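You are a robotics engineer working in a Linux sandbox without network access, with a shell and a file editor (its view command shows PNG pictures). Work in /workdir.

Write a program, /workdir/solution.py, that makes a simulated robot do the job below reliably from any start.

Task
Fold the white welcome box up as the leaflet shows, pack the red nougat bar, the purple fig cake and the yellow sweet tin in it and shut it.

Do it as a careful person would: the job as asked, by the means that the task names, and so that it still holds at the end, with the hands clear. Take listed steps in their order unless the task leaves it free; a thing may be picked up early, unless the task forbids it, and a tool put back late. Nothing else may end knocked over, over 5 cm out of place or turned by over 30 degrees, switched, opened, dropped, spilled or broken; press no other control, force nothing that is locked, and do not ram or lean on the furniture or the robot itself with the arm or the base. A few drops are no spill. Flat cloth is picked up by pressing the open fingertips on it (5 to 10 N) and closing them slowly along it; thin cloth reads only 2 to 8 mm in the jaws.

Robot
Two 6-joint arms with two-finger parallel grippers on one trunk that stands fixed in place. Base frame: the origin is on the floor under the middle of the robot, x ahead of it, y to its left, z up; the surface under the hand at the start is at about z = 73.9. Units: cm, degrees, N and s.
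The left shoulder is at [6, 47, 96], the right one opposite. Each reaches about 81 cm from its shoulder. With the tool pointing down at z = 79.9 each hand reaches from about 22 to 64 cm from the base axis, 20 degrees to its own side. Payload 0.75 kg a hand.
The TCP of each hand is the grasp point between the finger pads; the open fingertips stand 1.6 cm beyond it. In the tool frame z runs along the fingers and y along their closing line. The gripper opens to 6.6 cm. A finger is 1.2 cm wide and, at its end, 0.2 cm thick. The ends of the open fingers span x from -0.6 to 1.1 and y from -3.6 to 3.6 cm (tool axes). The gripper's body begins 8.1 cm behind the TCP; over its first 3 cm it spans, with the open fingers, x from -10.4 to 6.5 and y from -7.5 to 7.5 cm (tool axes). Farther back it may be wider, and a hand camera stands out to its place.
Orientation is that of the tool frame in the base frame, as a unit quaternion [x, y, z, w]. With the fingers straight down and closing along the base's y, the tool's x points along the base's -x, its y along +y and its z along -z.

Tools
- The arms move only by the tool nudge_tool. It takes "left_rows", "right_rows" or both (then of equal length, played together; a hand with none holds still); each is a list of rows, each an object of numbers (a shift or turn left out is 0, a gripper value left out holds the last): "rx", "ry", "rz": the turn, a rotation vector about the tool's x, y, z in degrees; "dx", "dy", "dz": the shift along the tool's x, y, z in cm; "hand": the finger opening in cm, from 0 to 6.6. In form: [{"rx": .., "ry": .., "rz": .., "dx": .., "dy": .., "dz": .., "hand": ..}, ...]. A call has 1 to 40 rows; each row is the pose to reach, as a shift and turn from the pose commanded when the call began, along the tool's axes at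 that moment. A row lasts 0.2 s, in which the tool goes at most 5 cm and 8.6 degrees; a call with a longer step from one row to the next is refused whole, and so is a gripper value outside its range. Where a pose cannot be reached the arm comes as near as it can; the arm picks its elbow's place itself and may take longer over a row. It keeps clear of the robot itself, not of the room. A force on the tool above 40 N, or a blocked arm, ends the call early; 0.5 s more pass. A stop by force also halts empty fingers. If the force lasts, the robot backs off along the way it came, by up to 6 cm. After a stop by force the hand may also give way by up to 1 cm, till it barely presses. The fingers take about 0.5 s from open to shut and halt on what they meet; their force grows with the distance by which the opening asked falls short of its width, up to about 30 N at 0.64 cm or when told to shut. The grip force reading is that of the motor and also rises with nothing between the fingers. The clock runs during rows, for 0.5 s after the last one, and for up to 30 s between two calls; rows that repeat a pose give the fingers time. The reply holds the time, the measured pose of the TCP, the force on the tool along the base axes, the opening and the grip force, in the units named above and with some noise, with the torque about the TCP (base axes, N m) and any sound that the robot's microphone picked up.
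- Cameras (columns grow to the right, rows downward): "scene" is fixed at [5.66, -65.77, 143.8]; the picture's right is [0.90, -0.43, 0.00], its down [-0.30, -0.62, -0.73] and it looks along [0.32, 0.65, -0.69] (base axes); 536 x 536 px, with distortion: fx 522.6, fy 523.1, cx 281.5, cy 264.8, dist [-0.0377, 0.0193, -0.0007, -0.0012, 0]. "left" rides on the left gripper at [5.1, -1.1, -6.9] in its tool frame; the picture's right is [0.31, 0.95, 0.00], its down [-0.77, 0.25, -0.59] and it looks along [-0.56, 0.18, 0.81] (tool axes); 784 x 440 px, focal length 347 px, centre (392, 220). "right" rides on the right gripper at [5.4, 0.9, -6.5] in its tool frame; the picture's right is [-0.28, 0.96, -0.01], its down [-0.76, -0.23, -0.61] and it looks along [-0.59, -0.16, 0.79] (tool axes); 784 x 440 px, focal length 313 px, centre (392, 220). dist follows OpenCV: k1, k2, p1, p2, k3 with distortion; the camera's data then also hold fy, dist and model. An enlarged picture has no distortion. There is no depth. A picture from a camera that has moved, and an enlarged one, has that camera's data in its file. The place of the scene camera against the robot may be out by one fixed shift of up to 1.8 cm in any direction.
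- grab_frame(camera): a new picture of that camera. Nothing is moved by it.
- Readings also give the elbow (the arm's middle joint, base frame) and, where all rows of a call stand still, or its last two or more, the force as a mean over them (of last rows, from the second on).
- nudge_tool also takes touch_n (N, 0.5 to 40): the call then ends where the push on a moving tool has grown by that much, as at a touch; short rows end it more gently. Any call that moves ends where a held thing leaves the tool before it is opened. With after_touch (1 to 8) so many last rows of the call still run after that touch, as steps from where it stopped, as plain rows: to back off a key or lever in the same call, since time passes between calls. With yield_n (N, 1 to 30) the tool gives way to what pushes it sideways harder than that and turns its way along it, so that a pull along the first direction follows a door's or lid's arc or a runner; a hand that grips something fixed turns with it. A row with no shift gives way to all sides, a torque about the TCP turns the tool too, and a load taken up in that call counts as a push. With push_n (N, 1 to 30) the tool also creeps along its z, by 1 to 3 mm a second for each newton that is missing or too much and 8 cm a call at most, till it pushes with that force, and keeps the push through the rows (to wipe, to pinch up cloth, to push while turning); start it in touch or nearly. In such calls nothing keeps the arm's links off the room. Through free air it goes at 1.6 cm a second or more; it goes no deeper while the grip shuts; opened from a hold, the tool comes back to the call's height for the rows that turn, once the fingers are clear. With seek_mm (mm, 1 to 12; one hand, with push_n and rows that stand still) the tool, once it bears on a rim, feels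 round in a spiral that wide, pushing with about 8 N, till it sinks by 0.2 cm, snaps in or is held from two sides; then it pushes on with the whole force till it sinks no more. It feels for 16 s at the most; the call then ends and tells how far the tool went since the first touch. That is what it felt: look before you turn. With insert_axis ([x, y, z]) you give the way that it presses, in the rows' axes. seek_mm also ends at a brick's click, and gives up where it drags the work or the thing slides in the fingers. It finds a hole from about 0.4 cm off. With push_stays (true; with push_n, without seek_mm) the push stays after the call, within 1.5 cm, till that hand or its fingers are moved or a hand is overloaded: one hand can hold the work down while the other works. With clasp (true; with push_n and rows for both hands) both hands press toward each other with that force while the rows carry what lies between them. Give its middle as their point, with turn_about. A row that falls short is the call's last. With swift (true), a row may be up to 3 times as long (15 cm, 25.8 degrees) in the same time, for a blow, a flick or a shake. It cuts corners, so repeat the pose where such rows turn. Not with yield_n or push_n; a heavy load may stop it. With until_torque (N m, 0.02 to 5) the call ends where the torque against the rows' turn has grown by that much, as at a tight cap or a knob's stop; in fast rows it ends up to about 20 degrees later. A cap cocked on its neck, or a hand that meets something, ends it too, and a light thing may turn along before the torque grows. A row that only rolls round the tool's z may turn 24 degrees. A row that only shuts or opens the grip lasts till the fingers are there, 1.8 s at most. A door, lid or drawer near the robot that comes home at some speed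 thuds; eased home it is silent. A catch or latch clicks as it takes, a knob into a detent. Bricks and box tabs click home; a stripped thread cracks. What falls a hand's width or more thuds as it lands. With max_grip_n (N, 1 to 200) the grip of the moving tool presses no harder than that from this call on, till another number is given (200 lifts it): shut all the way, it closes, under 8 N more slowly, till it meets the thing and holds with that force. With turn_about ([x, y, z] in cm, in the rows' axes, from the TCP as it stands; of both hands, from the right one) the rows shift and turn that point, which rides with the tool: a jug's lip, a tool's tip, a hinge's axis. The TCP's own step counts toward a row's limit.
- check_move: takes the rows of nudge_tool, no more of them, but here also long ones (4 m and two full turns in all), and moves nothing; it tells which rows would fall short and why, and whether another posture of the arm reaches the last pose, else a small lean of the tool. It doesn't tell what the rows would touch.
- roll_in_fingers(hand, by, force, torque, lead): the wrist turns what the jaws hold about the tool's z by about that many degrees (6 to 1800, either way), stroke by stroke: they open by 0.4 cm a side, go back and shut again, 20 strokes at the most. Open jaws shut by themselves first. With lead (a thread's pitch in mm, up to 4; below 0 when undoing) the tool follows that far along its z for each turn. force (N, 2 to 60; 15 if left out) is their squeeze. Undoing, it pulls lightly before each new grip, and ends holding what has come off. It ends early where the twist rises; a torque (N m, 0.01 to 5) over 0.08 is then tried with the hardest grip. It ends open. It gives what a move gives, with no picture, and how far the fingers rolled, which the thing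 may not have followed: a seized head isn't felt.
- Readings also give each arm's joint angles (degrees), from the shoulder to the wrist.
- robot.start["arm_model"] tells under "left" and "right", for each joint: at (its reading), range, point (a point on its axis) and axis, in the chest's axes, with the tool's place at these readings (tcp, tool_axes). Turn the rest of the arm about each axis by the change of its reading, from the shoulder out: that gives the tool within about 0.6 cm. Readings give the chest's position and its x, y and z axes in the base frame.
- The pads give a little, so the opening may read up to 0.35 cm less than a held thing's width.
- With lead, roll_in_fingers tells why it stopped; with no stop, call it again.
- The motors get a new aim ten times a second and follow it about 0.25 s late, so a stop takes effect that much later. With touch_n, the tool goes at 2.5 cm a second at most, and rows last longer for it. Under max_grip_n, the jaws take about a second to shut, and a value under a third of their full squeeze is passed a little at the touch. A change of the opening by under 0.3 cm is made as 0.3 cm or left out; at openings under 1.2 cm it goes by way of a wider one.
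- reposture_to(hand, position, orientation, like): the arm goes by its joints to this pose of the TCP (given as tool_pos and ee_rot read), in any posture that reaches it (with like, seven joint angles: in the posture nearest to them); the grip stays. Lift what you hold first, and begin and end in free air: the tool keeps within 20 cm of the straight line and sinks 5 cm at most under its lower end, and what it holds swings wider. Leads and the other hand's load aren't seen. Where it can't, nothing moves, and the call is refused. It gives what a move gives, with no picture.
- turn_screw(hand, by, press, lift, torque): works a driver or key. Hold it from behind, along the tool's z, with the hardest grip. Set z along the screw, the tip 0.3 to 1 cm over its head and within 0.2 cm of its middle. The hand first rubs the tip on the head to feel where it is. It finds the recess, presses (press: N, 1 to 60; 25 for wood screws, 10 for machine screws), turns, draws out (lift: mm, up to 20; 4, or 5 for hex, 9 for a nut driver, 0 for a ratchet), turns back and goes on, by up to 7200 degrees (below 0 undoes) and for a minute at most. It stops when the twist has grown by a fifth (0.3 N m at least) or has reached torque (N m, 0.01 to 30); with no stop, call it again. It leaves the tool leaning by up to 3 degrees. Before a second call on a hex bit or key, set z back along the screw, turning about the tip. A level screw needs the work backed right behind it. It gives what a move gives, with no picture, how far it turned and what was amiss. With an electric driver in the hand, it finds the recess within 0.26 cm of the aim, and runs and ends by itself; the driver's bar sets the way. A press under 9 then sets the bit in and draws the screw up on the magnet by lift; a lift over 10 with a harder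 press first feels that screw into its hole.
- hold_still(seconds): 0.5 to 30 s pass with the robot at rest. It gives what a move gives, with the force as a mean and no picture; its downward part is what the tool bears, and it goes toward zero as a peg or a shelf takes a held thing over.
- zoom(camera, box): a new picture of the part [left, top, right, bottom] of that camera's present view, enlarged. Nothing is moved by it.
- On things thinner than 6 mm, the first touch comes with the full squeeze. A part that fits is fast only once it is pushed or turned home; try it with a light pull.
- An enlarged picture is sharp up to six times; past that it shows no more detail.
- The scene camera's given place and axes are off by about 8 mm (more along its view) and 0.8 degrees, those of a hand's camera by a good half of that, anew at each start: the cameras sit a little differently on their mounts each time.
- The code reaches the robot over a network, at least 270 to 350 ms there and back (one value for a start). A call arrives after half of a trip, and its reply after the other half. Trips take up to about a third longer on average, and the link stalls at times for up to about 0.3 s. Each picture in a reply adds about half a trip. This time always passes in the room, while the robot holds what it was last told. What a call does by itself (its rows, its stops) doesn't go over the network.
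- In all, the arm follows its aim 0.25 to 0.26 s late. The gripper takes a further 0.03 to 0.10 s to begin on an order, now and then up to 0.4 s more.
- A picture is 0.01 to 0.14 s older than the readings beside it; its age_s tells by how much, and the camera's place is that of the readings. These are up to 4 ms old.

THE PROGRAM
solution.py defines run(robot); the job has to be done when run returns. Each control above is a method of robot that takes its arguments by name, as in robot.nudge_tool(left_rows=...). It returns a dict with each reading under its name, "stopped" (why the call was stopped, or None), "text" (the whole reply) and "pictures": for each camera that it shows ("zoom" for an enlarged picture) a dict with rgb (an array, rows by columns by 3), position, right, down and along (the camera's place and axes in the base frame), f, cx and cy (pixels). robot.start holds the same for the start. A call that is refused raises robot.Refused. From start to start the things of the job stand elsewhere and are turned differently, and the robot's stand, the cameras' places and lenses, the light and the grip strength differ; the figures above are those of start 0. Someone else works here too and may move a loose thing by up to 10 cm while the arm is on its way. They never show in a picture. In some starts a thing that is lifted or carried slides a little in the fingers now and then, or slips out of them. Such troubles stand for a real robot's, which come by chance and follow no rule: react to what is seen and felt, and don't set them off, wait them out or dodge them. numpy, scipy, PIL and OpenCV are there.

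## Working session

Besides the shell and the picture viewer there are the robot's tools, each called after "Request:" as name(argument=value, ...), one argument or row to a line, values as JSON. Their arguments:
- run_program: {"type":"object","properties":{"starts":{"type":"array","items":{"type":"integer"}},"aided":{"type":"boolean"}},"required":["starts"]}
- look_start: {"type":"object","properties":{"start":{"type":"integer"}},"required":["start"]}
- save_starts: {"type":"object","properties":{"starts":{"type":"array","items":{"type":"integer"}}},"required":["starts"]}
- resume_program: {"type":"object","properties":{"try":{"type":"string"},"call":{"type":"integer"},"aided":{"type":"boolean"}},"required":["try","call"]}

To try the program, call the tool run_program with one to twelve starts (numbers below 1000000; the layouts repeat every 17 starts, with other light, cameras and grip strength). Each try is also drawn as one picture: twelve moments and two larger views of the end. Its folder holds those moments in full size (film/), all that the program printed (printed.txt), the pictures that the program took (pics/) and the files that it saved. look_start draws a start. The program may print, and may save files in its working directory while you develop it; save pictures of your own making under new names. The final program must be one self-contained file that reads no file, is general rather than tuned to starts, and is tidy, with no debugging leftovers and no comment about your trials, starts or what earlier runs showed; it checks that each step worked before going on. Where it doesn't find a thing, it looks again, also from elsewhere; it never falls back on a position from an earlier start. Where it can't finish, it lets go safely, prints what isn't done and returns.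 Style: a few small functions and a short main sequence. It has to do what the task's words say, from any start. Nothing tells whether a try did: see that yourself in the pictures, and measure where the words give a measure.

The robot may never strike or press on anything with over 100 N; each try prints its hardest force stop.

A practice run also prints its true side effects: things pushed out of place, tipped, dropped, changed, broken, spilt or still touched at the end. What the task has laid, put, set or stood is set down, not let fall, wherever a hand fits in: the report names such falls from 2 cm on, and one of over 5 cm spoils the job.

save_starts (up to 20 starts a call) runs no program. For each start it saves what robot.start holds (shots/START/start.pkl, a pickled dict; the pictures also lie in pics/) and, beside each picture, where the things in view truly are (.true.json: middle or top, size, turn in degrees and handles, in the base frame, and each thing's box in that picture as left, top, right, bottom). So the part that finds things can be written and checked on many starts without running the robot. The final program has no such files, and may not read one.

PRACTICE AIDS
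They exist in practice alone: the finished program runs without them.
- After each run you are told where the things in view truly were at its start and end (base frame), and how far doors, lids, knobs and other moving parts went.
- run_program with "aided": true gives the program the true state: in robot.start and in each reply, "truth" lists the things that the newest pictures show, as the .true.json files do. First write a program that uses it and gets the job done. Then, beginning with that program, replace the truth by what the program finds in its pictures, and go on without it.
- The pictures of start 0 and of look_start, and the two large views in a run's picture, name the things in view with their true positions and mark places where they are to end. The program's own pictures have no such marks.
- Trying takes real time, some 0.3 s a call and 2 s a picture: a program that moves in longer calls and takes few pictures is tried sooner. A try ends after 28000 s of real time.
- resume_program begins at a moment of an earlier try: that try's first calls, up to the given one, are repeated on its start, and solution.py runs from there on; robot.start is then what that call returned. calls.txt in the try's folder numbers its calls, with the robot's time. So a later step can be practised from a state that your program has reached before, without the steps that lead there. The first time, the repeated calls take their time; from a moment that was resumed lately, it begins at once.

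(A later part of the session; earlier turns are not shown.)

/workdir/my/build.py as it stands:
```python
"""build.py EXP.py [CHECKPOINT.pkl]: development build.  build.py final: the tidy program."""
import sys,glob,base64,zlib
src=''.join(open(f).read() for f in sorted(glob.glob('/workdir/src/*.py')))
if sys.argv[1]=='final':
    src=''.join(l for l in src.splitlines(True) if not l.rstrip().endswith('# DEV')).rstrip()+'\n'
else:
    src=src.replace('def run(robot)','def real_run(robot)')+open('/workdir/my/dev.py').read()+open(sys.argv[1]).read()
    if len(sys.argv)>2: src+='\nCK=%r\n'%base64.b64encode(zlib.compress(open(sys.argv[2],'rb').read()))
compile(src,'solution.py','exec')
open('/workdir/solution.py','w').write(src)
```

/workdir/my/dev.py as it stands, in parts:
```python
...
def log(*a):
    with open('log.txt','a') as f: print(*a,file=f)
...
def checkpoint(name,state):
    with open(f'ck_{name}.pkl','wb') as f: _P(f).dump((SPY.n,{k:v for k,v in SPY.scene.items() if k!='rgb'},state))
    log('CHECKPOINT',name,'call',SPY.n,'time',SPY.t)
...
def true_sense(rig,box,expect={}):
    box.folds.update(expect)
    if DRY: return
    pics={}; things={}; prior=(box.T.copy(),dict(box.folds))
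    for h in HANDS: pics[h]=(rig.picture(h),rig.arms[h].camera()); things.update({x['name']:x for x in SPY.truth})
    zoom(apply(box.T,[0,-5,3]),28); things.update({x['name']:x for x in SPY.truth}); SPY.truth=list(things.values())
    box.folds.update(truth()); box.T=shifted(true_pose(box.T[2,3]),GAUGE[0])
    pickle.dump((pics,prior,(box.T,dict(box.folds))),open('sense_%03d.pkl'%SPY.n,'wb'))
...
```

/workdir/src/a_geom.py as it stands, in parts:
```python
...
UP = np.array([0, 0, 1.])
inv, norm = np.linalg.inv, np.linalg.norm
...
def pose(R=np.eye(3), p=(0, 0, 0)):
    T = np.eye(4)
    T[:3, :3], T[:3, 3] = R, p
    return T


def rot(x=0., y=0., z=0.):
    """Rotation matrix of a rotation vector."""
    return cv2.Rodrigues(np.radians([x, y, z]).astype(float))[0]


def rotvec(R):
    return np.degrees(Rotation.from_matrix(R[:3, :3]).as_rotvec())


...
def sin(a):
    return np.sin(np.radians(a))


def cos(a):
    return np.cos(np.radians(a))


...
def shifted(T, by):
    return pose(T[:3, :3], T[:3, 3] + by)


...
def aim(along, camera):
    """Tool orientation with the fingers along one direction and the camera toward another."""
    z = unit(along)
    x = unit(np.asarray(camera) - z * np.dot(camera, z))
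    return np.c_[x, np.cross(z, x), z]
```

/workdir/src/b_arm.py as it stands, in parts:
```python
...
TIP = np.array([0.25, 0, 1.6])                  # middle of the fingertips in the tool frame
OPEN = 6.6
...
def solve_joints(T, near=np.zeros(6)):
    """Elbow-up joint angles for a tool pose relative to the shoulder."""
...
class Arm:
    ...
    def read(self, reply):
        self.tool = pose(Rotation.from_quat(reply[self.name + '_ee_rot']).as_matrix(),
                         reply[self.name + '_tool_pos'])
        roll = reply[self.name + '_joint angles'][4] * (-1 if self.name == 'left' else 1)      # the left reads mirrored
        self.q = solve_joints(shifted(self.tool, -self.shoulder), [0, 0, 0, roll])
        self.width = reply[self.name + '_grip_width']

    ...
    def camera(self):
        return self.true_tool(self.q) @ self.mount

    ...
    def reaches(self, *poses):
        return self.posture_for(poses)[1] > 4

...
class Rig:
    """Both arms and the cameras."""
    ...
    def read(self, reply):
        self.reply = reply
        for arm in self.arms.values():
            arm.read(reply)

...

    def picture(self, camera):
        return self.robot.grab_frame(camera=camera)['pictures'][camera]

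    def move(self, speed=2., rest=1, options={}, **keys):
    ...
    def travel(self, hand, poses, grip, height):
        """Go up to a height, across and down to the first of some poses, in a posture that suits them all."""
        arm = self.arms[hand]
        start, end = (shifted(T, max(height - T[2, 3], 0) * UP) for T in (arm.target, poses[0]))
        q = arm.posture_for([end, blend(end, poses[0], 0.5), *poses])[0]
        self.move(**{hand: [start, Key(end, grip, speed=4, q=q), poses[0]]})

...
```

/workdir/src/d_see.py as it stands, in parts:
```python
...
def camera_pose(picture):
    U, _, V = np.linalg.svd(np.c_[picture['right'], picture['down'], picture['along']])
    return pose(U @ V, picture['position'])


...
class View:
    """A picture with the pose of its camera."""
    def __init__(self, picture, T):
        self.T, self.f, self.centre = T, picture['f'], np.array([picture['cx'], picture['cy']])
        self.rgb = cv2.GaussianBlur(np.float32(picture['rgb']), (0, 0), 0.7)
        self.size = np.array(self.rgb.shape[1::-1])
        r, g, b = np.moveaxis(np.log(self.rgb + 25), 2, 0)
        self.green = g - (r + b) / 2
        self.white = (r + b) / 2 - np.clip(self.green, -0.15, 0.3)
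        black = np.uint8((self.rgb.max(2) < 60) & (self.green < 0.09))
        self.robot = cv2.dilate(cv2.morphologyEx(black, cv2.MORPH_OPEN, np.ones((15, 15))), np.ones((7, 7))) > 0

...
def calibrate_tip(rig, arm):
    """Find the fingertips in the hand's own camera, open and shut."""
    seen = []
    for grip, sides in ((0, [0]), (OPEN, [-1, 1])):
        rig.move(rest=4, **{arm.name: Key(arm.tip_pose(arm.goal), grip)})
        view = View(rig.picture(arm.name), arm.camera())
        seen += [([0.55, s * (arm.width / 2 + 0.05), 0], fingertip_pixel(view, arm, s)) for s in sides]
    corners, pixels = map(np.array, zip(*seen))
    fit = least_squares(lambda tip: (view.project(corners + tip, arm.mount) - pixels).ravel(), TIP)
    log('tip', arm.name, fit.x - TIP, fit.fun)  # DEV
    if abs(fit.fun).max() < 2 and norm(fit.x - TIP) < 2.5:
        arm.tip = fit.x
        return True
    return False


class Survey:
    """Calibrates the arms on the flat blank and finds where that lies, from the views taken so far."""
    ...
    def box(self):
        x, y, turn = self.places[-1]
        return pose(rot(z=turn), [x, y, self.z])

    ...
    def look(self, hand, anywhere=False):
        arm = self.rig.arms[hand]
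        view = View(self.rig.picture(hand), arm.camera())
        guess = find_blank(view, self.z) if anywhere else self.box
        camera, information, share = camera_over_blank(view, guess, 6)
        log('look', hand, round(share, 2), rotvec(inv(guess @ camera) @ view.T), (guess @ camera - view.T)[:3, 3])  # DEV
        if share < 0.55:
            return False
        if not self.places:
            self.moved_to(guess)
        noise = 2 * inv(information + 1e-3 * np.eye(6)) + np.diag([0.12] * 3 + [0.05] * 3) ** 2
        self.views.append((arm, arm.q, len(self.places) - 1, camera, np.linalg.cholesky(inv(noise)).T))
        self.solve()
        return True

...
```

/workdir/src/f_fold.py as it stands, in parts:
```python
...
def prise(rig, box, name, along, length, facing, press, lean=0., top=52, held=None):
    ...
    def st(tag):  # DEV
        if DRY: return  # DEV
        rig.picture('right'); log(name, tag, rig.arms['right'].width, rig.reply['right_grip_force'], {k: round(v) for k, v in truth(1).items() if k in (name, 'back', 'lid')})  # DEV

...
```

View /workdir/my/m.png

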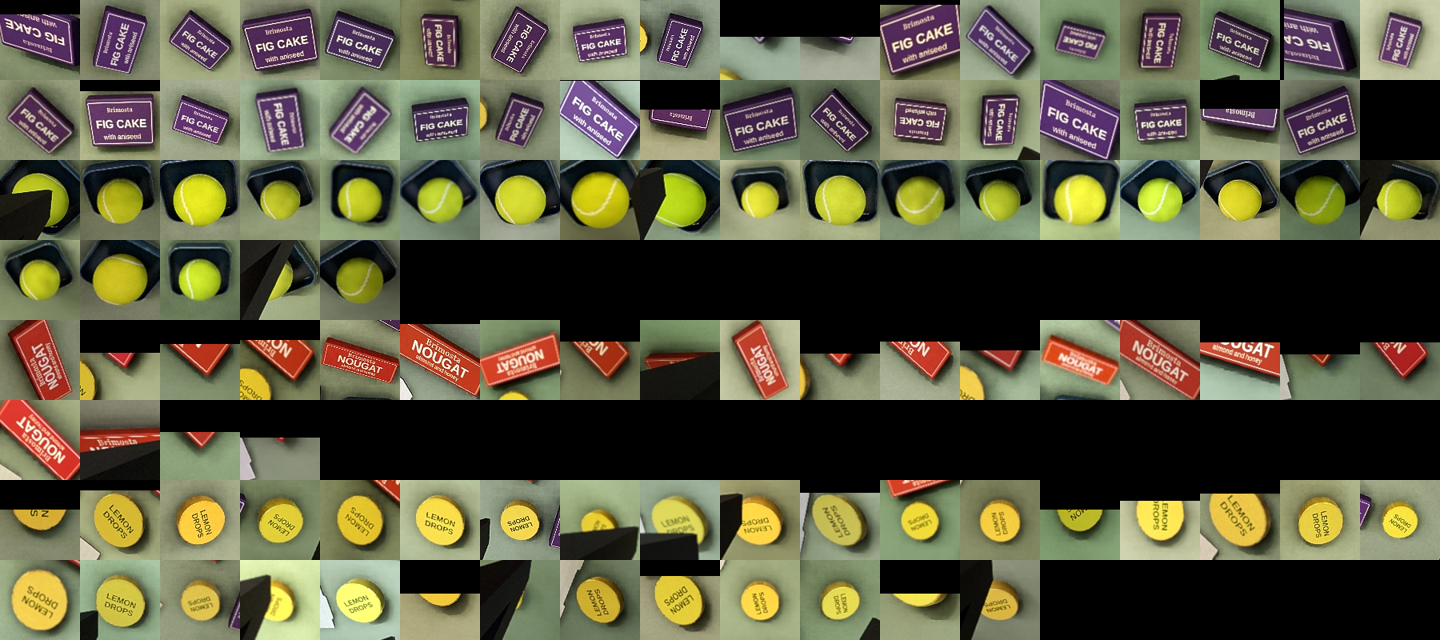

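```bash
cd /workdir && ls runs/062_start11 | head -20; head -c 900 runs/062_start11/calls.txt; echo; ls runs/062_start11/pics | head -5; cat $(ls runs/062_start11/pics/*left.json | tail -1); echo; cat runs/008_start11/log.txt | cut -c1-200
```

```text
calls.txt
film
film.png
log.txt
pics
printed.txt
sense_417.pkl
sense_428.pkl
servo.txt
solution.py
1 0.9 s reposture_to
2 2.0 s reposture_to
3 4.3 s nudge_tool
4 4.7 s grab_frame
5 8.8 s nudge_tool
6 10.8 s nudge_tool
7 11.1 s grab_frame
8 14.6 s nudge_tool
9 17.6 s nudge_tool
10 20.8 s nudge_tool
11 23.9 s nudge_tool
12 25.5 s nudge_tool
13 25.8 s grab_frame
14 28.9 s nudge_tool
15 29.2 s grab_frame
16 32.7 s nudge_tool
17 33.0 s grab_frame
18 37.0 s nudge_tool
19 37.3 s grab_frame
20 40.9 s nudge_tool
21 41.2 s grab_frame
22 44.2 s nudge_tool
23 44.5 s grab_frame
24 48.1 s nudge_tool
25 49.7 s nudge_tool
26 50.1 s grab_frame
27 53.5 s nudge_tool
28 53.8 s grab_frame
29 56.7 s nudge_tool
30 59.0 s nudge_tool
31 59.3 s grab_frame
32 61.8 s nudge_tool
33 62.1 s grab_frame
34 65.3 s nudge_tool
35 68.4 s nudge_tool
36 70.0 s nudge_tool
37 70.4 s grab_frame
38 74.5 s nudge_tool
39 77.5 s nudge_tool
40 79.8 s nudge_tool
41 80.3 s grab_frame
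42 84.4 s nudge_tool
43 84.8 s grab_frame
44 88.2
482_left.json
482_left.png
483_right.json
483_right.png
484_zoom.json
{"position": [31.78, 25.4, 98.92], "right": [0.9279, 0.3632, -0.0851], "down": [0.3288, -0.6887, 0.6462], "along": [0.176, -0.6275, -0.7584], "f": 339.8, "cx": 392.0, "cy": 220.0, "age_s": 0.041}
look right 0.99 [-1.68  1.67 -0.16] [1.22 1.38 0.79]
[array([31.63, -6.01, -0.17])] 0.5851431730000001
9
   r tip [ 1.43 -1.58 13.91] err [ 0.07  0.02 -0.09] F [8.2, 8.3, -2.5] w 6.59 q [ 49  15 110  29  30 114]
look right 0.84 [ 0.24  0.54 -0.4 ] [ 0.77 -0.48 -0.21]
   r tip [ 3.66 -1.68 13.86] err [ 0.06 -0.02 -0.04] F [-4.8, -6.3, 0.8] w 6.59 q [  58   22   94  -10   48 -163]
look right 0.82 [ 0.96 -0.41  0.05] [ 0.34  0.46 -0.29]
   r tip [ 3.64 -5.07 15.32] err [ 0.06 -0.06 -0.09] F [5.7, 9.9, -3.8] w 6.59 q [  59   19   96  -18   55 -113]
look right 0.97 [ 0.15 -0.33 -0.37] [ 0.22  0.34 -0.03]
   r tip [  1.53 -11.49   9.81] err [-0.05  0.04 -0.13] F [6.6, 7.0, -4.3] w 6.59 q [  46    8  128   21   16 -111]
look right 0.96 [0.05 0.2  0.14] [-0.09  0.4   0.21]
   r tip [-2.36 -5.82 14.34] err [ 0.06  0.   -0.03] F [-4.8, -9.4, -0.5] w 6.59 q [ 63  23  90 -12  72 -23]
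look right 0.91 [ 0.17  0.18 -0.25] [-0.22 -0.14 -0.01]
   r tip [-3.67 -5.97 10.41] err [-0.07  0.   -0.06] F [6.6, 9.2, -4.3] w 6.59 q [ 52  14 115  20  37  -7]
look right 0.89 [ 0.05 -0.06 -0.2 ] [-0.07  0.06  0.07]
   r tip [-2.61 -4.37 10.47] err [-0.11  0.06 -0.04] F [0.6, 1.5, 4.2] w 6.59 q [ 45  15 121  55  31  -3]
look right 0.97 [ 0.05 -0.72 -0.11] [-0.02 -0.15 -0.15]
   r tip [ 2.06 -4.23 12.19] err [-0.09  0.07 -0.08] F [6.9, 6.9, -5.7] w 6.59 q [ 40  15 124  83  28  54]
look right 0.89 [-0.25 -0.04  0.11] [ 0.01 -0.18  0.03]
   r tip [-0.24 -0.32 12.21] err [ 0.13 -0.03  0.03] F [-5.6, -7.3, -0.3] w 6.59 q [53 22 99 16 45 87]
look right 0.81 [-0.16 -0.13 -0.19] [-0.04 -0.17  0.  ]
tip right [ 0.16 -0.05 -0.25] [-0.07  0.03 -0.07 -0.37  0.13  0.31]
[ 0.    0.47 -0.03  0.95  2.41  0.34  0.   -0.    0.12 -0.06 -0.22  0.04  0.01  0.07  0.05] [array([30.72, -5.56,  0.79])] 73.60561930436897
8
   l tip [-3.31 14.07 13.95] err [ 0.07  0.   -0.05] F [-3.6, 7.0, 0.7] w 6.59 q [-62  16 103   1  50  27]
look left 0.89 [-1.56 -2.84 -2.11] [-0.45 -6.05 -0.65]
   l tip [ 0.58 -3.73 13.73] err [ 0.19  0.06 -0.17] F [-6.9, 18.0, -1.9] w 6.59 q [ -66   51   41   -2   75 -159]
look left 0.95 [-0.55 -0.64 -0.14] [-1.99  0.02 -0.17]
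   l tip [-3.5   1.11  9.85] err [-0.17 -0.04 -0.01] F [6.9, -11.0, -3.6] w 6.59 q [-60  31  90 -31  35 -84]
look left 0.84 [-0.16 -0.24 -0.14] [ 0.11 -0.2   0.05]
   l tip [-0.35  1.72  7.73] err [-0.14 -0.02 -0.18] F [1.6, -1.1, 1.8] w 6.59 q [-55  32 102 -82  19 -76]
look left 0.83 [ 0.01  1.06 -0.38] [-0.56 -0.34  0.03]
   l tip [-6.44  6.19 11.81] err [ 0.2   0.03 -0.17] F [-3.6, 10.0, -0.7] w 6.59 q [-66  32  78  -7  68 -24]
look left 0.82 [ 0.6   0.21 -0.22] [-0.09 -0.13 -0.27]
   l tip [-6.35  4.8   9.87] err [-0.06 -0.02 -0.04] F [5.3, -9.3, -4.5] w 6.59 q [-59  23 106 -50  29 -25]
look left 0.86 [-0.15 -0.46  0.15] [ 0.17 -0.11  0.11]
   l tip [ 1.35  7.12 13.89] err [ 0.14  0.04 -0.13] F [-5.9, 11.5, -1.5] w 6.59 q [-64  39  63  12  80  63]
look left 0.92 [-0.21 -0.14 -0.13] [-0.28 -0.21  0.07]
   l tip [ 4.43  3.63 15.89] err [-0.1  -0.14 -0.07] F [-7.8, 12.6, -1.3] w 6.59 q [-62  42  53  12  78 112]
look left 0.91 [0.72 0.2  0.49] [ 0.29 -0.03 -0.16]
tip left [ 0.99 -0.47 -0.87] [-0.4  -0.02  0.46 -0.95 -0.09  1.1 ]
[-1.02 -0.18  0.24  3.32  0.37  1.97 -0.41 -0.19 -0.11 -0.29  0.32  0.22 -0.89  0.38  0.89] [array([31.36, -5.48,  0.5 ])] 73.68499849303753
CHECKPOINT cal call 63 time 129.6
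   TRUTH #63 130s [31.9, -5.5, 73.8] 0.0 0 
```

```bash
cd /workdir && python3 - <<'E'
import re
p='src/b_arm.py'; s=open(p).read()
s=s.replace("""    def picture(self, camera):
        return self.robot.grab_frame(camera=camera)['pictures'][camera]
""","""    def view(self, hand):
        arm, picture = self.arms[hand], self.robot.grab_frame(camera=hand)['pictures'][hand]
        arm.q = solve_joints(shifted(camera_pose(picture) @ inv(arm.mount), -arm.shoulder), arm.q)
        keep(hand, picture, arm.camera())  # DEV
        return View(picture, arm.camera())
""")
open(p,'w').write(s)
p='src/d_see.py'; s=open(p).read()
s=s.replace("View(rig.picture(arm.name), arm.camera())","rig.view(arm.name)").replace("""        arm = self.rig.arms[hand]
        view = View(self.rig.picture(hand), arm.camera())
""","""        arm, view = self.rig.arms[hand], self.rig.view(hand)
""")
s=s.replace("""        self.green = g - (r + b) / 2
""","""        self.green, self.warm = g - (r + b) / 2, r - b
""").replace("(self.green < 0.09))","(abs(self.green + 0.03) < 0.12))")
s=s.replace("""        log('look', hand, round(share, 2), rotvec(inv(guess @ camera) @ view.T), (guess @ camera - view.T)[:3, 3])  # DEV""","""        log('~look', hand, round(share, 2), rotvec(inv(guess @ camera) @ view.T), (guess @ camera - view.T)[:3, 3])  # DEV""")
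open(p,'w').write(s)
p='src/f_fold.py'; s=open(p).read()
s=s.replace("rig.picture(","rig.view(")
open(p,'w').write(s)
p='my/dev.py'; s=open(p).read()
s=s.replace("rig.picture(h)","rig.view(h)")
s+='''
def keep(hand,picture,T):
    with open('views.txt','a') as f: print(SPY.n,hand,picture['f'],*picture['position'],*T[:3].ravel(),file=f)
'''
open(p,'w').write(s)
E
cat > my/e8.py <<'E'
def eye_at(arm,eye,target,camera=(-1,0,0)):
    return pose(aim(np.subtract(target,eye),camera)@rot(z=90),eye)@inv(arm.mount)@pose(p=arm.tip)
def survey_poses(arm,centre,angles):
    s=1 if arm.name=='left' else -1; Ts=[]
    for az,tilt,hgt in angles:
        R=aim([0.2*cos(az)+.1,0.2*sin(az)-s*np.tan(np.radians(tilt)),-1],[cos(az),sin(az),0]); al=R@arm.mount[:3,2]; cam=R@(arm.mount[:3,3]-TIP)
        p=np.array([0,s*2,0])-cam-al*(hgt+cam[2])/-al[2]*0.8; p[2]=hgt
        T=pose(R,centre+p)
        if arm.reaches(T): Ts.append(T)
    return Ts
def main(robot):
    rig=Rig(robot); sv=Survey(rig); L,R=rig.arms['left'],rig.arms['right']
    log([ (a.tool[:3,3],a.width) for a in (L,R)])
    rig.travel('left',[pose(aim(-UP,[-1,0,0]),[32,40,100])],OPEN,95)
    rig.travel('right',[eye_at(R,[33,-20,116],[38,-18,74])],OPEN,95); sv.look('right',True)
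    for h,s in (('right',-1),('left',1)):
        arm=rig.arms[h]; x,y,z=sv.box[:3,3]; c=np.array([np.clip(x,33,38),max(y,-6) if s>0 else min(y,-8),z])
        for T in survey_poses(arm,c,((180-s*90,30,18),(180-s*45,10,14),(180-s*135,10,14),(180,20,14))):
            rig.travel(h,[T],OPEN,z+12); sv.look(h)
        rig.travel(h,[pose(aim(-UP,[-1,0,0]),[c[0],c[1]+6*s,z+9])],OPEN,z+9); calibrate_tip(rig,arm)
        if s<0: rig.travel(h,[pose(aim(-UP,[0,-1,0]),[32,-38,92])],OPEN,92)
        log(arm.errors,sv.places,sv.z)
    for eye,t in (((30,15),(40,14)),((42,20),(56,16)),((30,40),(40,42))):
        rig.travel('left',[eye_at(L,[*eye,sv.z+38],[*t,sv.z])],OPEN,90); rig.view('left')
    checkpoint('cal',(rig,sv))
E
python3 my/build.py my/e8.py
```

```text
(no output)
```

Request:
run_program(
  starts=[0,1,3,8,10,12],
)

```text
start 0: the program ran to its end; ended at 86 s after 45 calls; force stops 0; side effects: none; picture: runs/063_start0/film.png
truly, at the start (base frame, cm): white welcome box middle [29.3, -5.9, 74.0], turned 151.0 degrees; white welcome box inside top [29.2, -6.1, 74.2], turned 151.0 degrees; purple fig cake middle [49.8, 8.0, 74.9], turned -93.0 degrees; yellow sweet tin middle [39.7, 20.4, 74.9], turned 60.0 degrees; white welcome box left side middle [38.7, -11.1, 74.0], turned to -0.0 degrees (shut 90.0, open 0.0); white welcome box front wall middle [34.7, 3.9, 74.0], turned to -0.0 degrees (shut 90.0, open 0.0); white welcome box left front ear middle [44.1, -1.2, 74.0], turned to -0.0 degrees (shut 90.0, open 0.0); white welcome box wall top middle [36.1, 6.5, 74.0], turned to -0.0 degrees (shut 90.0, open 0.0); white welcome box back wall middle [23.9, -15.8, 74.0], turned to -0.0 degrees (shut 90.0, open 0.0); white welcome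 box left back ear middle [33.3, -20.9, 74.0], turned to 0.0 degrees (shut 90.0, open 0.0); tennis ball middle [57.2, 23.2, 77.6], turned 145.0 degrees; white welcome box inner wall middle [37.5, 8.9, 74.0], turned to -0.0 degrees (shut 90.0, open 0.0); blue trinket dish middle [57.2, 23.2, 74.9], turned -35.0 degrees; white welcome box lid middle [18.7, -25.1, 74.0], turned to 0.0 degrees (shut 90.0, open 0.0); white welcome box left lid wing middle [27.1, -30.1, 74.0], turned to 0.0 degrees (shut 90.0, open 0.0); box leaflet middle [64.1, -22.2, 87.2], turned -98.0 degrees
truly, at the end (base frame, cm): white welcome box middle [29.3, -5.9, 74.0], turned 151.0 degrees; red nougat bar middle [33.3, 34.6, 74.8], turned -46.0 degrees; white welcome box inside top [29.2, -6.1, 74.2], turned 151.0 degrees; purple fig cake middle [49.8, 8.0, 74.9], turned -93.0 degrees; yellow sweet tin middle [39.7, 20.4, 74.9], turned 60.0 degrees; white welcome box left lid wing middle [27.1, -30.1, 74.0], turned to 0.0 degrees (shut 90.0, open 0.0); white welcome box left back ear middle [33.3, -20.9, 74.0], turned to 0.0 degrees (shut 90.0, open 0.0); white welcome box lid middle [18.7, -25.1, 74.0], turned to 0.0 degrees (shut 90.0, open 0.0); white welcome box lid flap middle [13.8, -34.1, 74.0], turned to 0.0 degrees (shut 90.0, open 0.0); white welcome box back wall middle [23.9, -15.8, 74.0], turned to -0.0 degrees (shut 90.0, open 0.0); white welcome box left side middle [38.7, -11.1, 74.0], turned to -0.0 degrees (shut 90.0, open 0.0); white welcome box right back ear middle [14.5, -10.6, 74.0], turned to 0.0 degrees (shut 90.0, open 0.0); box leaflet middle [64.1, -22.2, 87.2], turned -98.0 degrees; tennis ball middle [57.2, 23.2, 77.6], turned 145.0 degrees; blue trinket dish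 middle [57.2, 23.2, 74.9], turned -35.0 degrees; white welcome box right side middle [19.9, -0.8, 74.0], turned to -0.0 degrees (shut 90.0, open 0.0)
truly, parts that move: white welcome box left side turns from 90 (shut) to 0 (open) degrees: -0 at the start, -0 to -0 on the way, -0 at the end; white welcome box front wall turns from 90 (shut) to 0 (open) degrees: -0 at the start, -0 to -0 on the way, -0 at the end; white welcome box left front ear turns from 90 (shut) to 0 (open) degrees: -0 at the start, -0 to -0 on the way, -0 at the end; white welcome box wall top turns from 90 (shut) to 0 (open) degrees: -0 at the start, -0 to -0 on the way, -0 at the end; white welcome box back wall turns from 90 (shut) to 0 (open) degrees: -0 at the start, -0 to -0 on the way, -0 at the end; white welcome box left back ear turns from 90 (shut) to 0 (open) degrees: 0 at the start, 0 to 0 on the way, 0 at the end; white welcome box inner wall turns from 90 (shut) to 0 (open) degrees: -0 at the start, -0 to -0 on the way, -0 at the end; white welcome box lid turns from 90 (shut) to 0 (open) degrees: 0 at the start, 0 to 0 on the way, 0 at the end

start 1: the program ran to its end; ended at 85 s after 45 calls; force stops 0; side effects: none; picture: runs/063_start1/film.png
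truly, at the start (base frame, cm): white welcome box middle [40.7, -24.0, 74.0], turned 162.0 degrees; red nougat bar middle [38.0, 25.9, 74.8], turned -131.0 degrees; white welcome box inside top [40.7, -24.1, 74.1], turned 162.0 degrees; purple fig cake middle [44.0, 9.7, 74.8], turned 175.0 degrees; yellow sweet tin middle [32.3, 7.5, 74.8], turned 10.0 degrees; white welcome box right front ear middle [33.9, -10.0, 74.0], turned to -0.0 degrees (shut 90.0, open 0.0); white welcome box right side middle [30.5, -20.8, 74.0], turned to -0.0 degrees (shut 90.0, open 0.0); white welcome box inner wall middle [45.8, -7.8, 74.0], turned to -0.0 degrees (shut 90.0, open 0.0); white welcome box wall top middle [45.0, -10.5, 74.0], turned to -0.0 degrees (shut 90.0, open 0.0); white welcome box front wall middle [44.1, -13.3, 74.0], turned to -0.0 degrees (shut 90.0, open 0.0); white welcome box right back ear middle [27.1, -31.4, 74.0], turned to 0.0 degrees (shut 90.0, open 0.0); white welcome box back wall middle [37.3, -34.7, 74.0], turned to -0.0 degrees (shut 90.0, open 0.0); tennis ball middle [60.6, 10.1, 77.5], turned 108.0 degrees; white welcome box left side middle [50.9, -27.2, 74.0], turned to -0.0 degrees (shut 90.0, open 0.0); blue trinket dish middle [60.6, 10.1, 74.8], turned -72.0 degrees; white welcome box left front ear middle [54.3, -16.5, 74.0], turned to -0.0 degrees (shut 90.0, open 0.0)
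truly, at the end (base frame, cm): white welcome box middle [40.7, -24.0, 74.0], turned 162.0 degrees; red nougat bar middle [38.0, 25.9, 74.8], turned -131.0 degrees; white welcome box inside top [40.7, -24.1, 74.1], turned 162.0 degrees; purple fig cake middle [44.0, 9.7, 74.8], turned 175.0 degrees; yellow sweet tin middle [32.3, 7.5, 74.8], turned 10.0 degrees; white welcome box lid middle [34.1, -44.9, 74.0], turned to 0.0 degrees (shut 90.0, open 0.0); white welcome box back wall middle [37.3, -34.7, 74.0], turned to -0.0 degrees (shut 90.0, open 0.0); white welcome box right lid wing middle [24.8, -42.3, 74.0], turned to 0.0 degrees (shut 90.0, open 0.0); white welcome box right back ear middle [27.1, -31.4, 74.0], turned to 0.0 degrees (shut 90.0, open 0.0); white welcome box left lid wing middle [43.2, -48.1, 74.0], turned to 0.0 degrees (shut 90.0, open 0.0); white welcome box lid flap middle [31.0, -54.7, 74.0], turned to 0.0 degrees (shut 90.0, open 0.0); white welcome box left back ear middle [47.5, -37.9, 74.0], turned to 0.0 degrees (shut 90.0, open 0.0); white welcome box right side middle [30.5, -20.8, 74.0], turned to -0.0 degrees (shut 90.0, open 0.0); white welcome box left side middle [50.9, -27.2, 74.0], turned to -0.0 degrees (shut 90.0, open 0.0); white welcome box front wall middle [44.1, -13.3, 74.0], turned to -0.0 degrees (shut 90.0, open 0.0); white welcome box right front ear middle [33.9, -10.0, 74.0], turned to -0.0 degrees (shut 90.0, open 0.0)
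truly, parts that move: white welcome box right front ear turns from 90 (shut) to 0 (open) degrees: -0 at the start, -0 to -0 on the way, -0 at the end; white welcome box right side turns from 90 (shut) to 0 (open) degrees: -0 at the start, -0 to -0 on the way, -0 at the end; white welcome box inner wall turns from 90 (shut) to 0 (open) degrees: -0 at the start, -0 to -0 on the way, -0 at the end; white welcome box wall top turns from 90 (shut) to 0 (open) degrees: -0 at the start, -0 to -0 on the way, -0 at the end; white welcome box front wall turns from 90 (shut) to 0 (open) degrees: -0 at the start, -0 to -0 on the way, -0 at the end; white welcome box right back ear turns from 90 (shut) to 0 (open) degrees: 0 at the start, 0 to 0 on the way, 0 at the end; white welcome box back wall turns from 90 (shut) to 0 (open) degrees: -0 at the start, -0 to -0 on the way, -0 at the end; white welcome box left side turns from 90 (shut) to 0 (open) degrees: -0 at the start, -0 to -0 on the way, -0 at the end

start 3: the program ran to its end; ended at 92 s after 45 calls; force stops 0; side effects: none; picture: runs/063_start3/film.png
truly, at the start (base frame, cm): white welcome box middle [31.2, -18.4, 74.9], turned 170.0 degrees; red nougat bar middle [22.5, 12.9, 75.7], turned 67.0 degrees; white welcome box inside top [31.2, -18.6, 75.1], turned 170.0 degrees; purple fig cake middle [37.6, 10.1, 75.8], turned 109.0 degrees; yellow sweet tin middle [40.5, 21.8, 75.8], turned 32.0 degrees; tennis ball middle [50.6, 12.6, 78.5], turned 104.0 degrees; white welcome box inner wall middle [34.2, -1.7, 74.9], turned to -0.0 degrees (shut 90.0, open 0.0); white welcome box wall top middle [33.7, -4.5, 74.9], turned to -0.0 degrees (shut 90.0, open 0.0); blue trinket dish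 middle [50.6, 12.6, 75.8], turned -76.0 degrees; white welcome box front wall middle [33.2, -7.4, 74.9], turned to -0.0 degrees (shut 90.0, open 0.0); white welcome box right front ear middle [22.7, -5.4, 74.9], turned to -0.0 degrees (shut 90.0, open 0.0); white welcome box right side middle [20.6, -16.5, 74.9], turned to -0.0 degrees (shut 90.0, open 0.0); white welcome box left side middle [41.7, -20.3, 74.9], turned to -0.0 degrees (shut 90.0, open 0.0); white welcome box left front ear middle [43.7, -9.3, 74.9], turned to -0.0 degrees (shut 90.0, open 0.0); white welcome box back wall middle [29.2, -29.4, 74.9], turned to -0.0 degrees (shut 90.0, open 0.0); white welcome box left back ear middle [39.7, -31.3, 74.9], turned to 0.0 degrees (shut 90.0, open 0.0)
truly, at the end (base frame, cm): white welcome box middle [31.2, -18.4, 74.9], turned 170.0 degrees; red nougat bar middle [22.5, 12.9, 75.7], turned 67.0 degrees; white welcome box inside top [31.2, -18.6, 75.1], turned 170.0 degrees; purple fig cake middle [37.6, 10.1, 75.8], turned 109.0 degrees; yellow sweet tin middle [40.5, 21.8, 75.8], turned 32.0 degrees; white welcome box lid middle [27.2, -40.0, 74.9], turned to 0.0 degrees (shut 90.0, open 0.0); white welcome box left lid wing middle [36.7, -42.0, 74.9], turned to 0.0 degrees (shut 90.0, open 0.0); white welcome box back wall middle [29.2, -29.4, 74.9], turned to -0.0 degrees (shut 90.0, open 0.0); white welcome box left back ear middle [39.7, -31.3, 74.9], turned to 0.0 degrees (shut 90.0, open 0.0); white welcome box lid flap middle [25.4, -50.0, 74.9], turned to 0.0 degrees (shut 90.0, open 0.0); white welcome box right lid wing middle [17.6, -38.5, 74.9], turned to 0.0 degrees (shut 90.0, open 0.0); white welcome box right back ear middle [18.6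, -27.5, 74.9], turned to 0.0 degrees (shut 90.0, open 0.0); white welcome box left side middle [41.7, -20.3, 74.9], turned to -0.0 degrees (shut 90.0, open 0.0); box leaflet middle [59.2, -30.4, 88.0], turned -93.0 degrees; white welcome box right side middle [20.6, -16.5, 74.9], turned to -0.0 degrees (shut 90.0, open 0.0); white welcome box front wall middle [33.2, -7.4, 74.9], turned to -0.0 degrees (shut 90.0, open 0.0)
truly, parts that move: white welcome box inner wall turns from 90 (shut) to 0 (open) degrees: -0 at the start, -0 to -0 on the way, -0 at the end; white welcome box wall top turns from 90 (shut) to 0 (open) degrees: -0 at the start, -0 to -0 on the way, -0 at the end; white welcome box front wall turns from 90 (shut) to 0 (open) degrees: -0 at the start, -0 to -0 on the way, -0 at the end; white welcome box right front ear turns from 90 (shut) to 0 (open) degrees: -0 at the start, -0 to -0 on the way, -0 at the end; white welcome box right side turns from 90 (shut) to 0 (open) degrees: -0 at the start, -0 to -0 on the way, -0 at the end; white welcome box left side turns from 90 (shut) to 0 (open) degrees: -0 at the start, -0 to -0 on the way, -0 at the end; white welcome box left front ear turns from 90 (shut) to 0 (open) degrees: -0 at the start, -0 to -0 on the way, -0 at the end; white welcome box back wall turns from 90 (shut) to 0 (open) degrees: -0 at the start, -0 to -0 on the way, -0 at the end

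start 8: the program ran to its end; ended at 86 s after 45 calls; force stops 0; side effects: none; picture: runs/063_start8/film.png
truly, at the start (base frame, cm): white welcome box middle [42.2, -15.2, 74.9], turned 146.0 degrees; red nougat bar middle [35.0, 7.5, 75.7], turned 68.0 degrees; white welcome box inside top [42.1, -15.3, 75.1], turned 146.0 degrees; purple fig cake middle [44.7, 17.9, 75.8], turned 172.0 degrees; yellow sweet tin middle [44.7, 10.7, 75.8], turned -64.0 degrees; white welcome box back wall middle [35.9, -24.5, 74.9], turned to -0.0 degrees (shut 90.0, open 0.0); white welcome box right side middle [33.4, -9.1, 74.9], turned to 0.0 degrees (shut 90.0, open 0.0); white welcome box left side middle [51.1, -21.2, 74.9], turned to -0.0 degrees (shut 90.0, open 0.0); white welcome box left back ear middle [44.7, -30.5, 74.9], turned to 0.0 degrees (shut 90.0, open 0.0); white welcome box lid middle [29.8, -33.3, 74.9], turned to 0.0 degrees (shut 90.0, open 0.0); white welcome box front wall middle [48.6, -5.9, 74.9], turned to -0.0 degrees (shut 90.0, open 0.0); white welcome box right lid wing middle [21.7, -28.1, 74.9], turned to 0.0 degrees (shut 90.0, open 0.0); white welcome box right front ear middle [39.7, 0.1, 74.9], turned to -0.0 degrees (shut 90.0, open 0.0); white welcome box wall top middle [50.2, -3.5, 74.9], turned to -0.0 degrees (shut 90.0, open 0.0); white welcome box left lid wing middle [37.6, -39.0, 74.9], turned to 0.0 degrees (shut 90.0, open 0.0); white welcome box left front ear middle [57.4, -11.9, 74.9], turned to -0.0 degrees (shut 90.0, open 0.0)
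truly, at the end (base frame, cm): white welcome box middle [42.2, -15.2, 74.9], turned 146.0 degrees; red nougat bar middle [35.0, 7.5, 75.7], turned 68.0 degrees; white welcome box inside top [42.1, -15.3, 75.1], turned 146.0 degrees; purple fig cake middle [44.7, 17.9, 75.8], turned 172.0 degrees; yellow sweet tin middle [44.7, 10.7, 75.8], turned -64.0 degrees; white welcome box lid middle [29.8, -33.3, 74.9], turned to 0.0 degrees (shut 90.0, open 0.0); white welcome box left lid wing middle [37.6, -39.0, 74.9], turned to 0.0 degrees (shut 90.0, open 0.0); white welcome box lid flap middle [24.1, -41.7, 74.9], turned to 0.0 degrees (shut 90.0, open 0.0); white welcome box right lid wing middle [21.7, -28.1, 74.9], turned to 0.0 degrees (shut 90.0, open 0.0); white welcome box back wall middle [35.9, -24.5, 74.9], turned to -0.0 degrees (shut 90.0, open 0.0); white welcome box left back ear middle [44.7, -30.5, 74.9], turned to 0.0 degrees (shut 90.0, open 0.0); white welcome box right back ear middle [27.1, -18.4, 74.9], turned to 0.0 degrees (shut 90.0, open 0.0); white welcome box left side middle [51.1, -21.2, 74.9], turned to -0.0 degrees (shut 90.0, open 0.0); white welcome box right side middle [33.4, -9.1, 74.9], turned to 0.0 degrees (shut 90.0, open 0.0); white welcome box front wall middle [48.6, -5.9, 74.9], turned to -0.0 degrees (shut 90.0, open 0.0); white welcome box left front ear middle [57.4, -11.9, 74.9], turned to -0.0 degrees (shut 90.0, open 0.0)
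truly, parts that move: white welcome box back wall turns from 90 (shut) to 0 (open) degrees: -0 at the start, -0 to -0 on the way, -0 at the end; white welcome box right side turns from 90 (shut) to 0 (open) degrees: 0 at the start, 0 to 0 on the way, 0 at the end; white welcome box left side turns from 90 (shut) to 0 (open) degrees: -0 at the start, -0 to -0 on the way, -0 at the end; white welcome box left back ear turns from 90 (shut) to 0 (open) degrees: 0 at the start, 0 to 0 on the way, 0 at the end; white welcome box lid turns from 90 (shut) to 0 (open) degrees: 0 at the start, 0 to 0 on the way, 0 at the end; white welcome box front wall turns from 90 (shut) to 0 (open) degrees: -0 at the start, -0 to -0 on the way, -0 at the end; white welcome box right lid wing turns from 90 (shut) to 0 (open) degrees: 0 at the start, 0 to 0 on the way, 0 at the end; white welcome box right front ear turns from 90 (shut) to 0 (open) degrees: -0 at the start, -0 to -0 on the way, -0 at the end

start 10: the program ran to its end; ended at 89 s after 45 calls; force stops 0; side effects: none; picture: runs/063_start10/film.png
truly, at the start (base frame, cm): white welcome box middle [46.7, -20.4, 73.2], turned -174.0 degrees; red nougat bar middle [31.2, 22.2, 74.0], turned 84.0 degrees; white welcome box inside top [46.7, -20.5, 73.4], turned -174.0 degrees; purple fig cake middle [36.8, 7.0, 74.1], turned 56.0 degrees; yellow sweet tin middle [47.2, 4.3, 74.1], turned 115.0 degrees; white welcome box right side middle [36.0, -21.5, 73.2], turned to -0.0 degrees (shut 90.0, open 0.0); white welcome box right front ear middle [34.9, -10.3, 73.2], turned to -0.0 degrees (shut 90.0, open 0.0); white welcome box right back ear middle [37.2, -32.6, 73.2], turned to 0.0 degrees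 (shut 90.0, open 0.0); white welcome box front wall middle [45.6, -9.2, 73.2], turned to -0.0 degrees (shut 90.0, open 0.0); white welcome box wall top middle [45.3, -6.3, 73.2], turned to -0.0 degrees (shut 90.0, open 0.0); white welcome box back wall middle [47.9, -31.5, 73.2], turned to -0.0 degrees (shut 90.0, open 0.0); tennis ball middle [55.6, 26.6, 76.8], turned 52.0 degrees; white welcome box inner wall middle [45.0, -3.5, 73.2], turned to -0.0 degrees (shut 90.0, open 0.0); white welcome box left side middle [57.4, -19.3, 73.2], turned to -0.0 degrees (shut 90.0, open 0.0); blue trinket dish middle [55.6, 26.6, 74.1], turned -128.0 degrees; white welcome box left front ear middle [56.2, -8.1, 73.2], turned to -0.0 degrees (shut 90.0, open 0.0)
truly, at the end (base frame, cm): white welcome box middle [46.7, -20.4, 73.2], turned -174.0 degrees; red nougat bar middle [31.2, 22.2, 74.0], turned 84.0 degrees; white welcome box inside top [46.7, -20.5, 73.4], turned -174.0 degrees; purple fig cake middle [36.8, 7.0, 74.1], turned 56.0 degrees; yellow sweet tin middle [47.2, 4.3, 74.1], turned 115.0 degrees; white welcome box right back ear middle [37.2, -32.6, 73.2], turned to 0.0 degrees (shut 90.0, open 0.0); white welcome box right lid wing middle [39.4, -43.5, 73.2], turned to 0.0 degrees (shut 90.0, open 0.0); white welcome box right side middle [36.0, -21.5, 73.2], turned to -0.0 degrees (shut 90.0, open 0.0); white welcome box back wall middle [47.9, -31.5, 73.2], turned to -0.0 degrees (shut 90.0, open 0.0); white welcome box lid middle [49.0, -42.2, 73.2], turned to 0.0 degrees (shut 90.0, open 0.0); white welcome box lid flap middle [50.0, -52.4, 73.2], turned to 0.0 degrees (shut 90.0, open 0.0); white welcome box right front ear middle [34.9, -10.3,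 73.2], turned to -0.0 degrees (shut 90.0, open 0.0); white welcome box left lid wing middle [58.6, -41.5, 73.2], turned to 0.0 degrees (shut 90.0, open 0.0); white welcome box left back ear middle [58.5, -30.4, 73.2], turned to 0.0 degrees (shut 90.0, open 0.0); white welcome box front wall middle [45.6, -9.2, 73.2], turned to -0.0 degrees (shut 90.0, open 0.0); white welcome box left side middle [57.4, -19.3, 73.2], turned to -0.0 degrees (shut 90.0, open 0.0)
truly, parts that move: white welcome box right side turns from 90 (shut) to 0 (open) degrees: -0 at the start, -0 to -0 on the way, -0 at the end; white welcome box right front ear turns from 90 (shut) to 0 (open) degrees: -0 at the start, -0 to -0 on the way, -0 at the end; white welcome box right back ear turns from 90 (shut) to 0 (open) degrees: 0 at the start, 0 to 0 on the way, 0 at the end; white welcome box front wall turns from 90 (shut) to 0 (open) degrees: -0 at the start, -0 to -0 on the way, -0 at the end; white welcome box wall top turns from 90 (shut) to 0 (open) degrees: -0 at the start, -0 to -0 on the way, -0 at the end; white welcome box back wall turns from 90 (shut) to 0 (open) degrees: -0 at the start, -0 to -0 on the way, -0 at the end; white welcome box inner wall turns from 90 (shut) to 0 (open) degrees: -0 at the start, -0 to -0 on the way, -0 at the end; white welcome box left side turns from 90 (shut) to 0 (open) degrees: -0 at the start, -0 to -0 on the way, -0 at the end

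start 12: the program ran to its end; ended at 86 s after 45 calls; force stops 0; side effects: none; picture: runs/063_start12/film.png
truly, at the start (base frame, cm): white welcome box middle [32.3, -22.4, 73.5], turned -161.0 degrees; red nougat bar middle [23.7, 2.5, 74.3], turned 150.0 degrees; white welcome box inside top [32.3, -22.6, 73.6], turned -161.0 degrees; purple fig cake middle [34.0, 11.5, 74.3], turned 117.0 degrees; yellow sweet tin middle [47.8, -2.0, 74.3], turned -72.0 degrees; box leaflet middle [63.9, -41.5, 86.6], turned -84.0 degrees; white welcome box left back ear middle [46.1, -29.5, 73.5], turned to 0.0 degrees (shut 90.0, open 0.0); white welcome box left lid wing middle [48.7, -40.3, 73.5], turned to 0.0 degrees (shut 90.0, open 0.0); white welcome box back wall middle [36.0, -33.1, 73.5], turned to -0.0 degrees (shut 90.0, open 0.0); white welcome box lid middle [39.4, -43.2, 73.5], turned to 0.0 degrees (shut 90.0, open 0.0); tennis ball middle [49.9, 16.0, 77.0], turned 43.0 degrees; white welcome box left side middle [42.4, -18.9, 73.5], turned to -0.0 degrees (shut 90.0, open 0.0); white welcome box inner wall middle [26.8, -6.4, 73.5], turned to -0.0 degrees (shut 90.0, open 0.0); white welcome box left front ear middle [38.7, -8.3, 73.5], turned to -0.0 degrees (shut 90.0, open 0.0); white welcome box wall top middle [27.7, -9.1, 73.5], turned to -0.0 degrees (shut 90.0, open 0.0); blue trinket dish middle [49.9, 16.0, 74.3], turned -137.0 degrees
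truly, at the end (base frame, cm): white welcome box middle [32.3, -22.4, 73.5], turned -161.0 degrees; red nougat bar middle [23.7, 2.5, 74.3], turned 150.0 degrees; white welcome box inside top [32.3, -22.6, 73.6], turned -161.0 degrees; purple fig cake middle [34.0, 11.5, 74.3], turned 117.0 degrees; yellow sweet tin middle [47.8, -2.0, 74.3], turned -72.0 degrees; white welcome box right back ear middle [25.8, -36.5, 73.5], turned to 0.0 degrees (shut 90.0, open 0.0); white welcome box back wall middle [36.0, -33.1, 73.5], turned to -0.0 degrees (shut 90.0, open 0.0); white welcome box right lid wing middle [30.4, -46.6, 73.5], turned to 0.0 degrees (shut 90.0, open 0.0); white welcome box lid middle [39.4, -43.2, 73.5], turned to 0.0 degrees (shut 90.0, open 0.0); white welcome box right side middle [22.2, -25.9, 73.5], turned to -0.0 degrees (shut 90.0, open 0.0); white welcome box left back ear middle [46.1, -29.5, 73.5], turned to 0.0 degrees (shut 90.0, open 0.0); white welcome box left lid wing middle [48.7, -40.3, 73.5], turned to 0.0 degrees (shut 90.0, open 0.0); white welcome box lid flap middle [42.8, -52.8, 73.5], turned to 0.0 degrees (shut 90.0, open 0.0); white welcome box left side middle [42.4, -18.9, 73.5], turned to -0.0 degrees (shut 90.0, open 0.0); white welcome box right front ear middle [18.5, -15.3, 73.5], turned to -0.0 degrees (shut 90.0, open 0.0); white welcome box front wall middle [28.6, -11.8, 73.5], turned to -0.0 degrees (shut 90.0, open 0.0)
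truly, parts that move: white welcome box left back ear turns from 90 (shut) to 0 (open) degrees: 0 at the start, 0 to 0 on the way, 0 at the end; white welcome box left lid wing turns from 90 (shut) to 0 (open) degrees: 0 at the start, 0 to 0 on the way, 0 at the end; white welcome box back wall turns from 90 (shut) to 0 (open) degrees: -0 at the start, -0 to -0 on the way, -0 at the end; white welcome box lid turns from 90 (shut) to 0 (open) degrees: 0 at the start, 0 to 0 on the way, 0 at the end; white welcome box left side turns from 90 (shut) to 0 (open) degrees: -0 at the start, -0 to -0 on the way, -0 at the end; white welcome box inner wall turns from 90 (shut) to 0 (open) degrees: -0 at the start, -0 to -0 on the way, -0 at the end; white welcome box left front ear turns from 90 (shut) to 0 (open) degrees: -0 at the start, -0 to -0 on the way, -0 at the end; white welcome box wall top turns from 90 (shut) to 0 (open) degrees: -0 at the start, -0 to -0 on the way, -0 at the end
```

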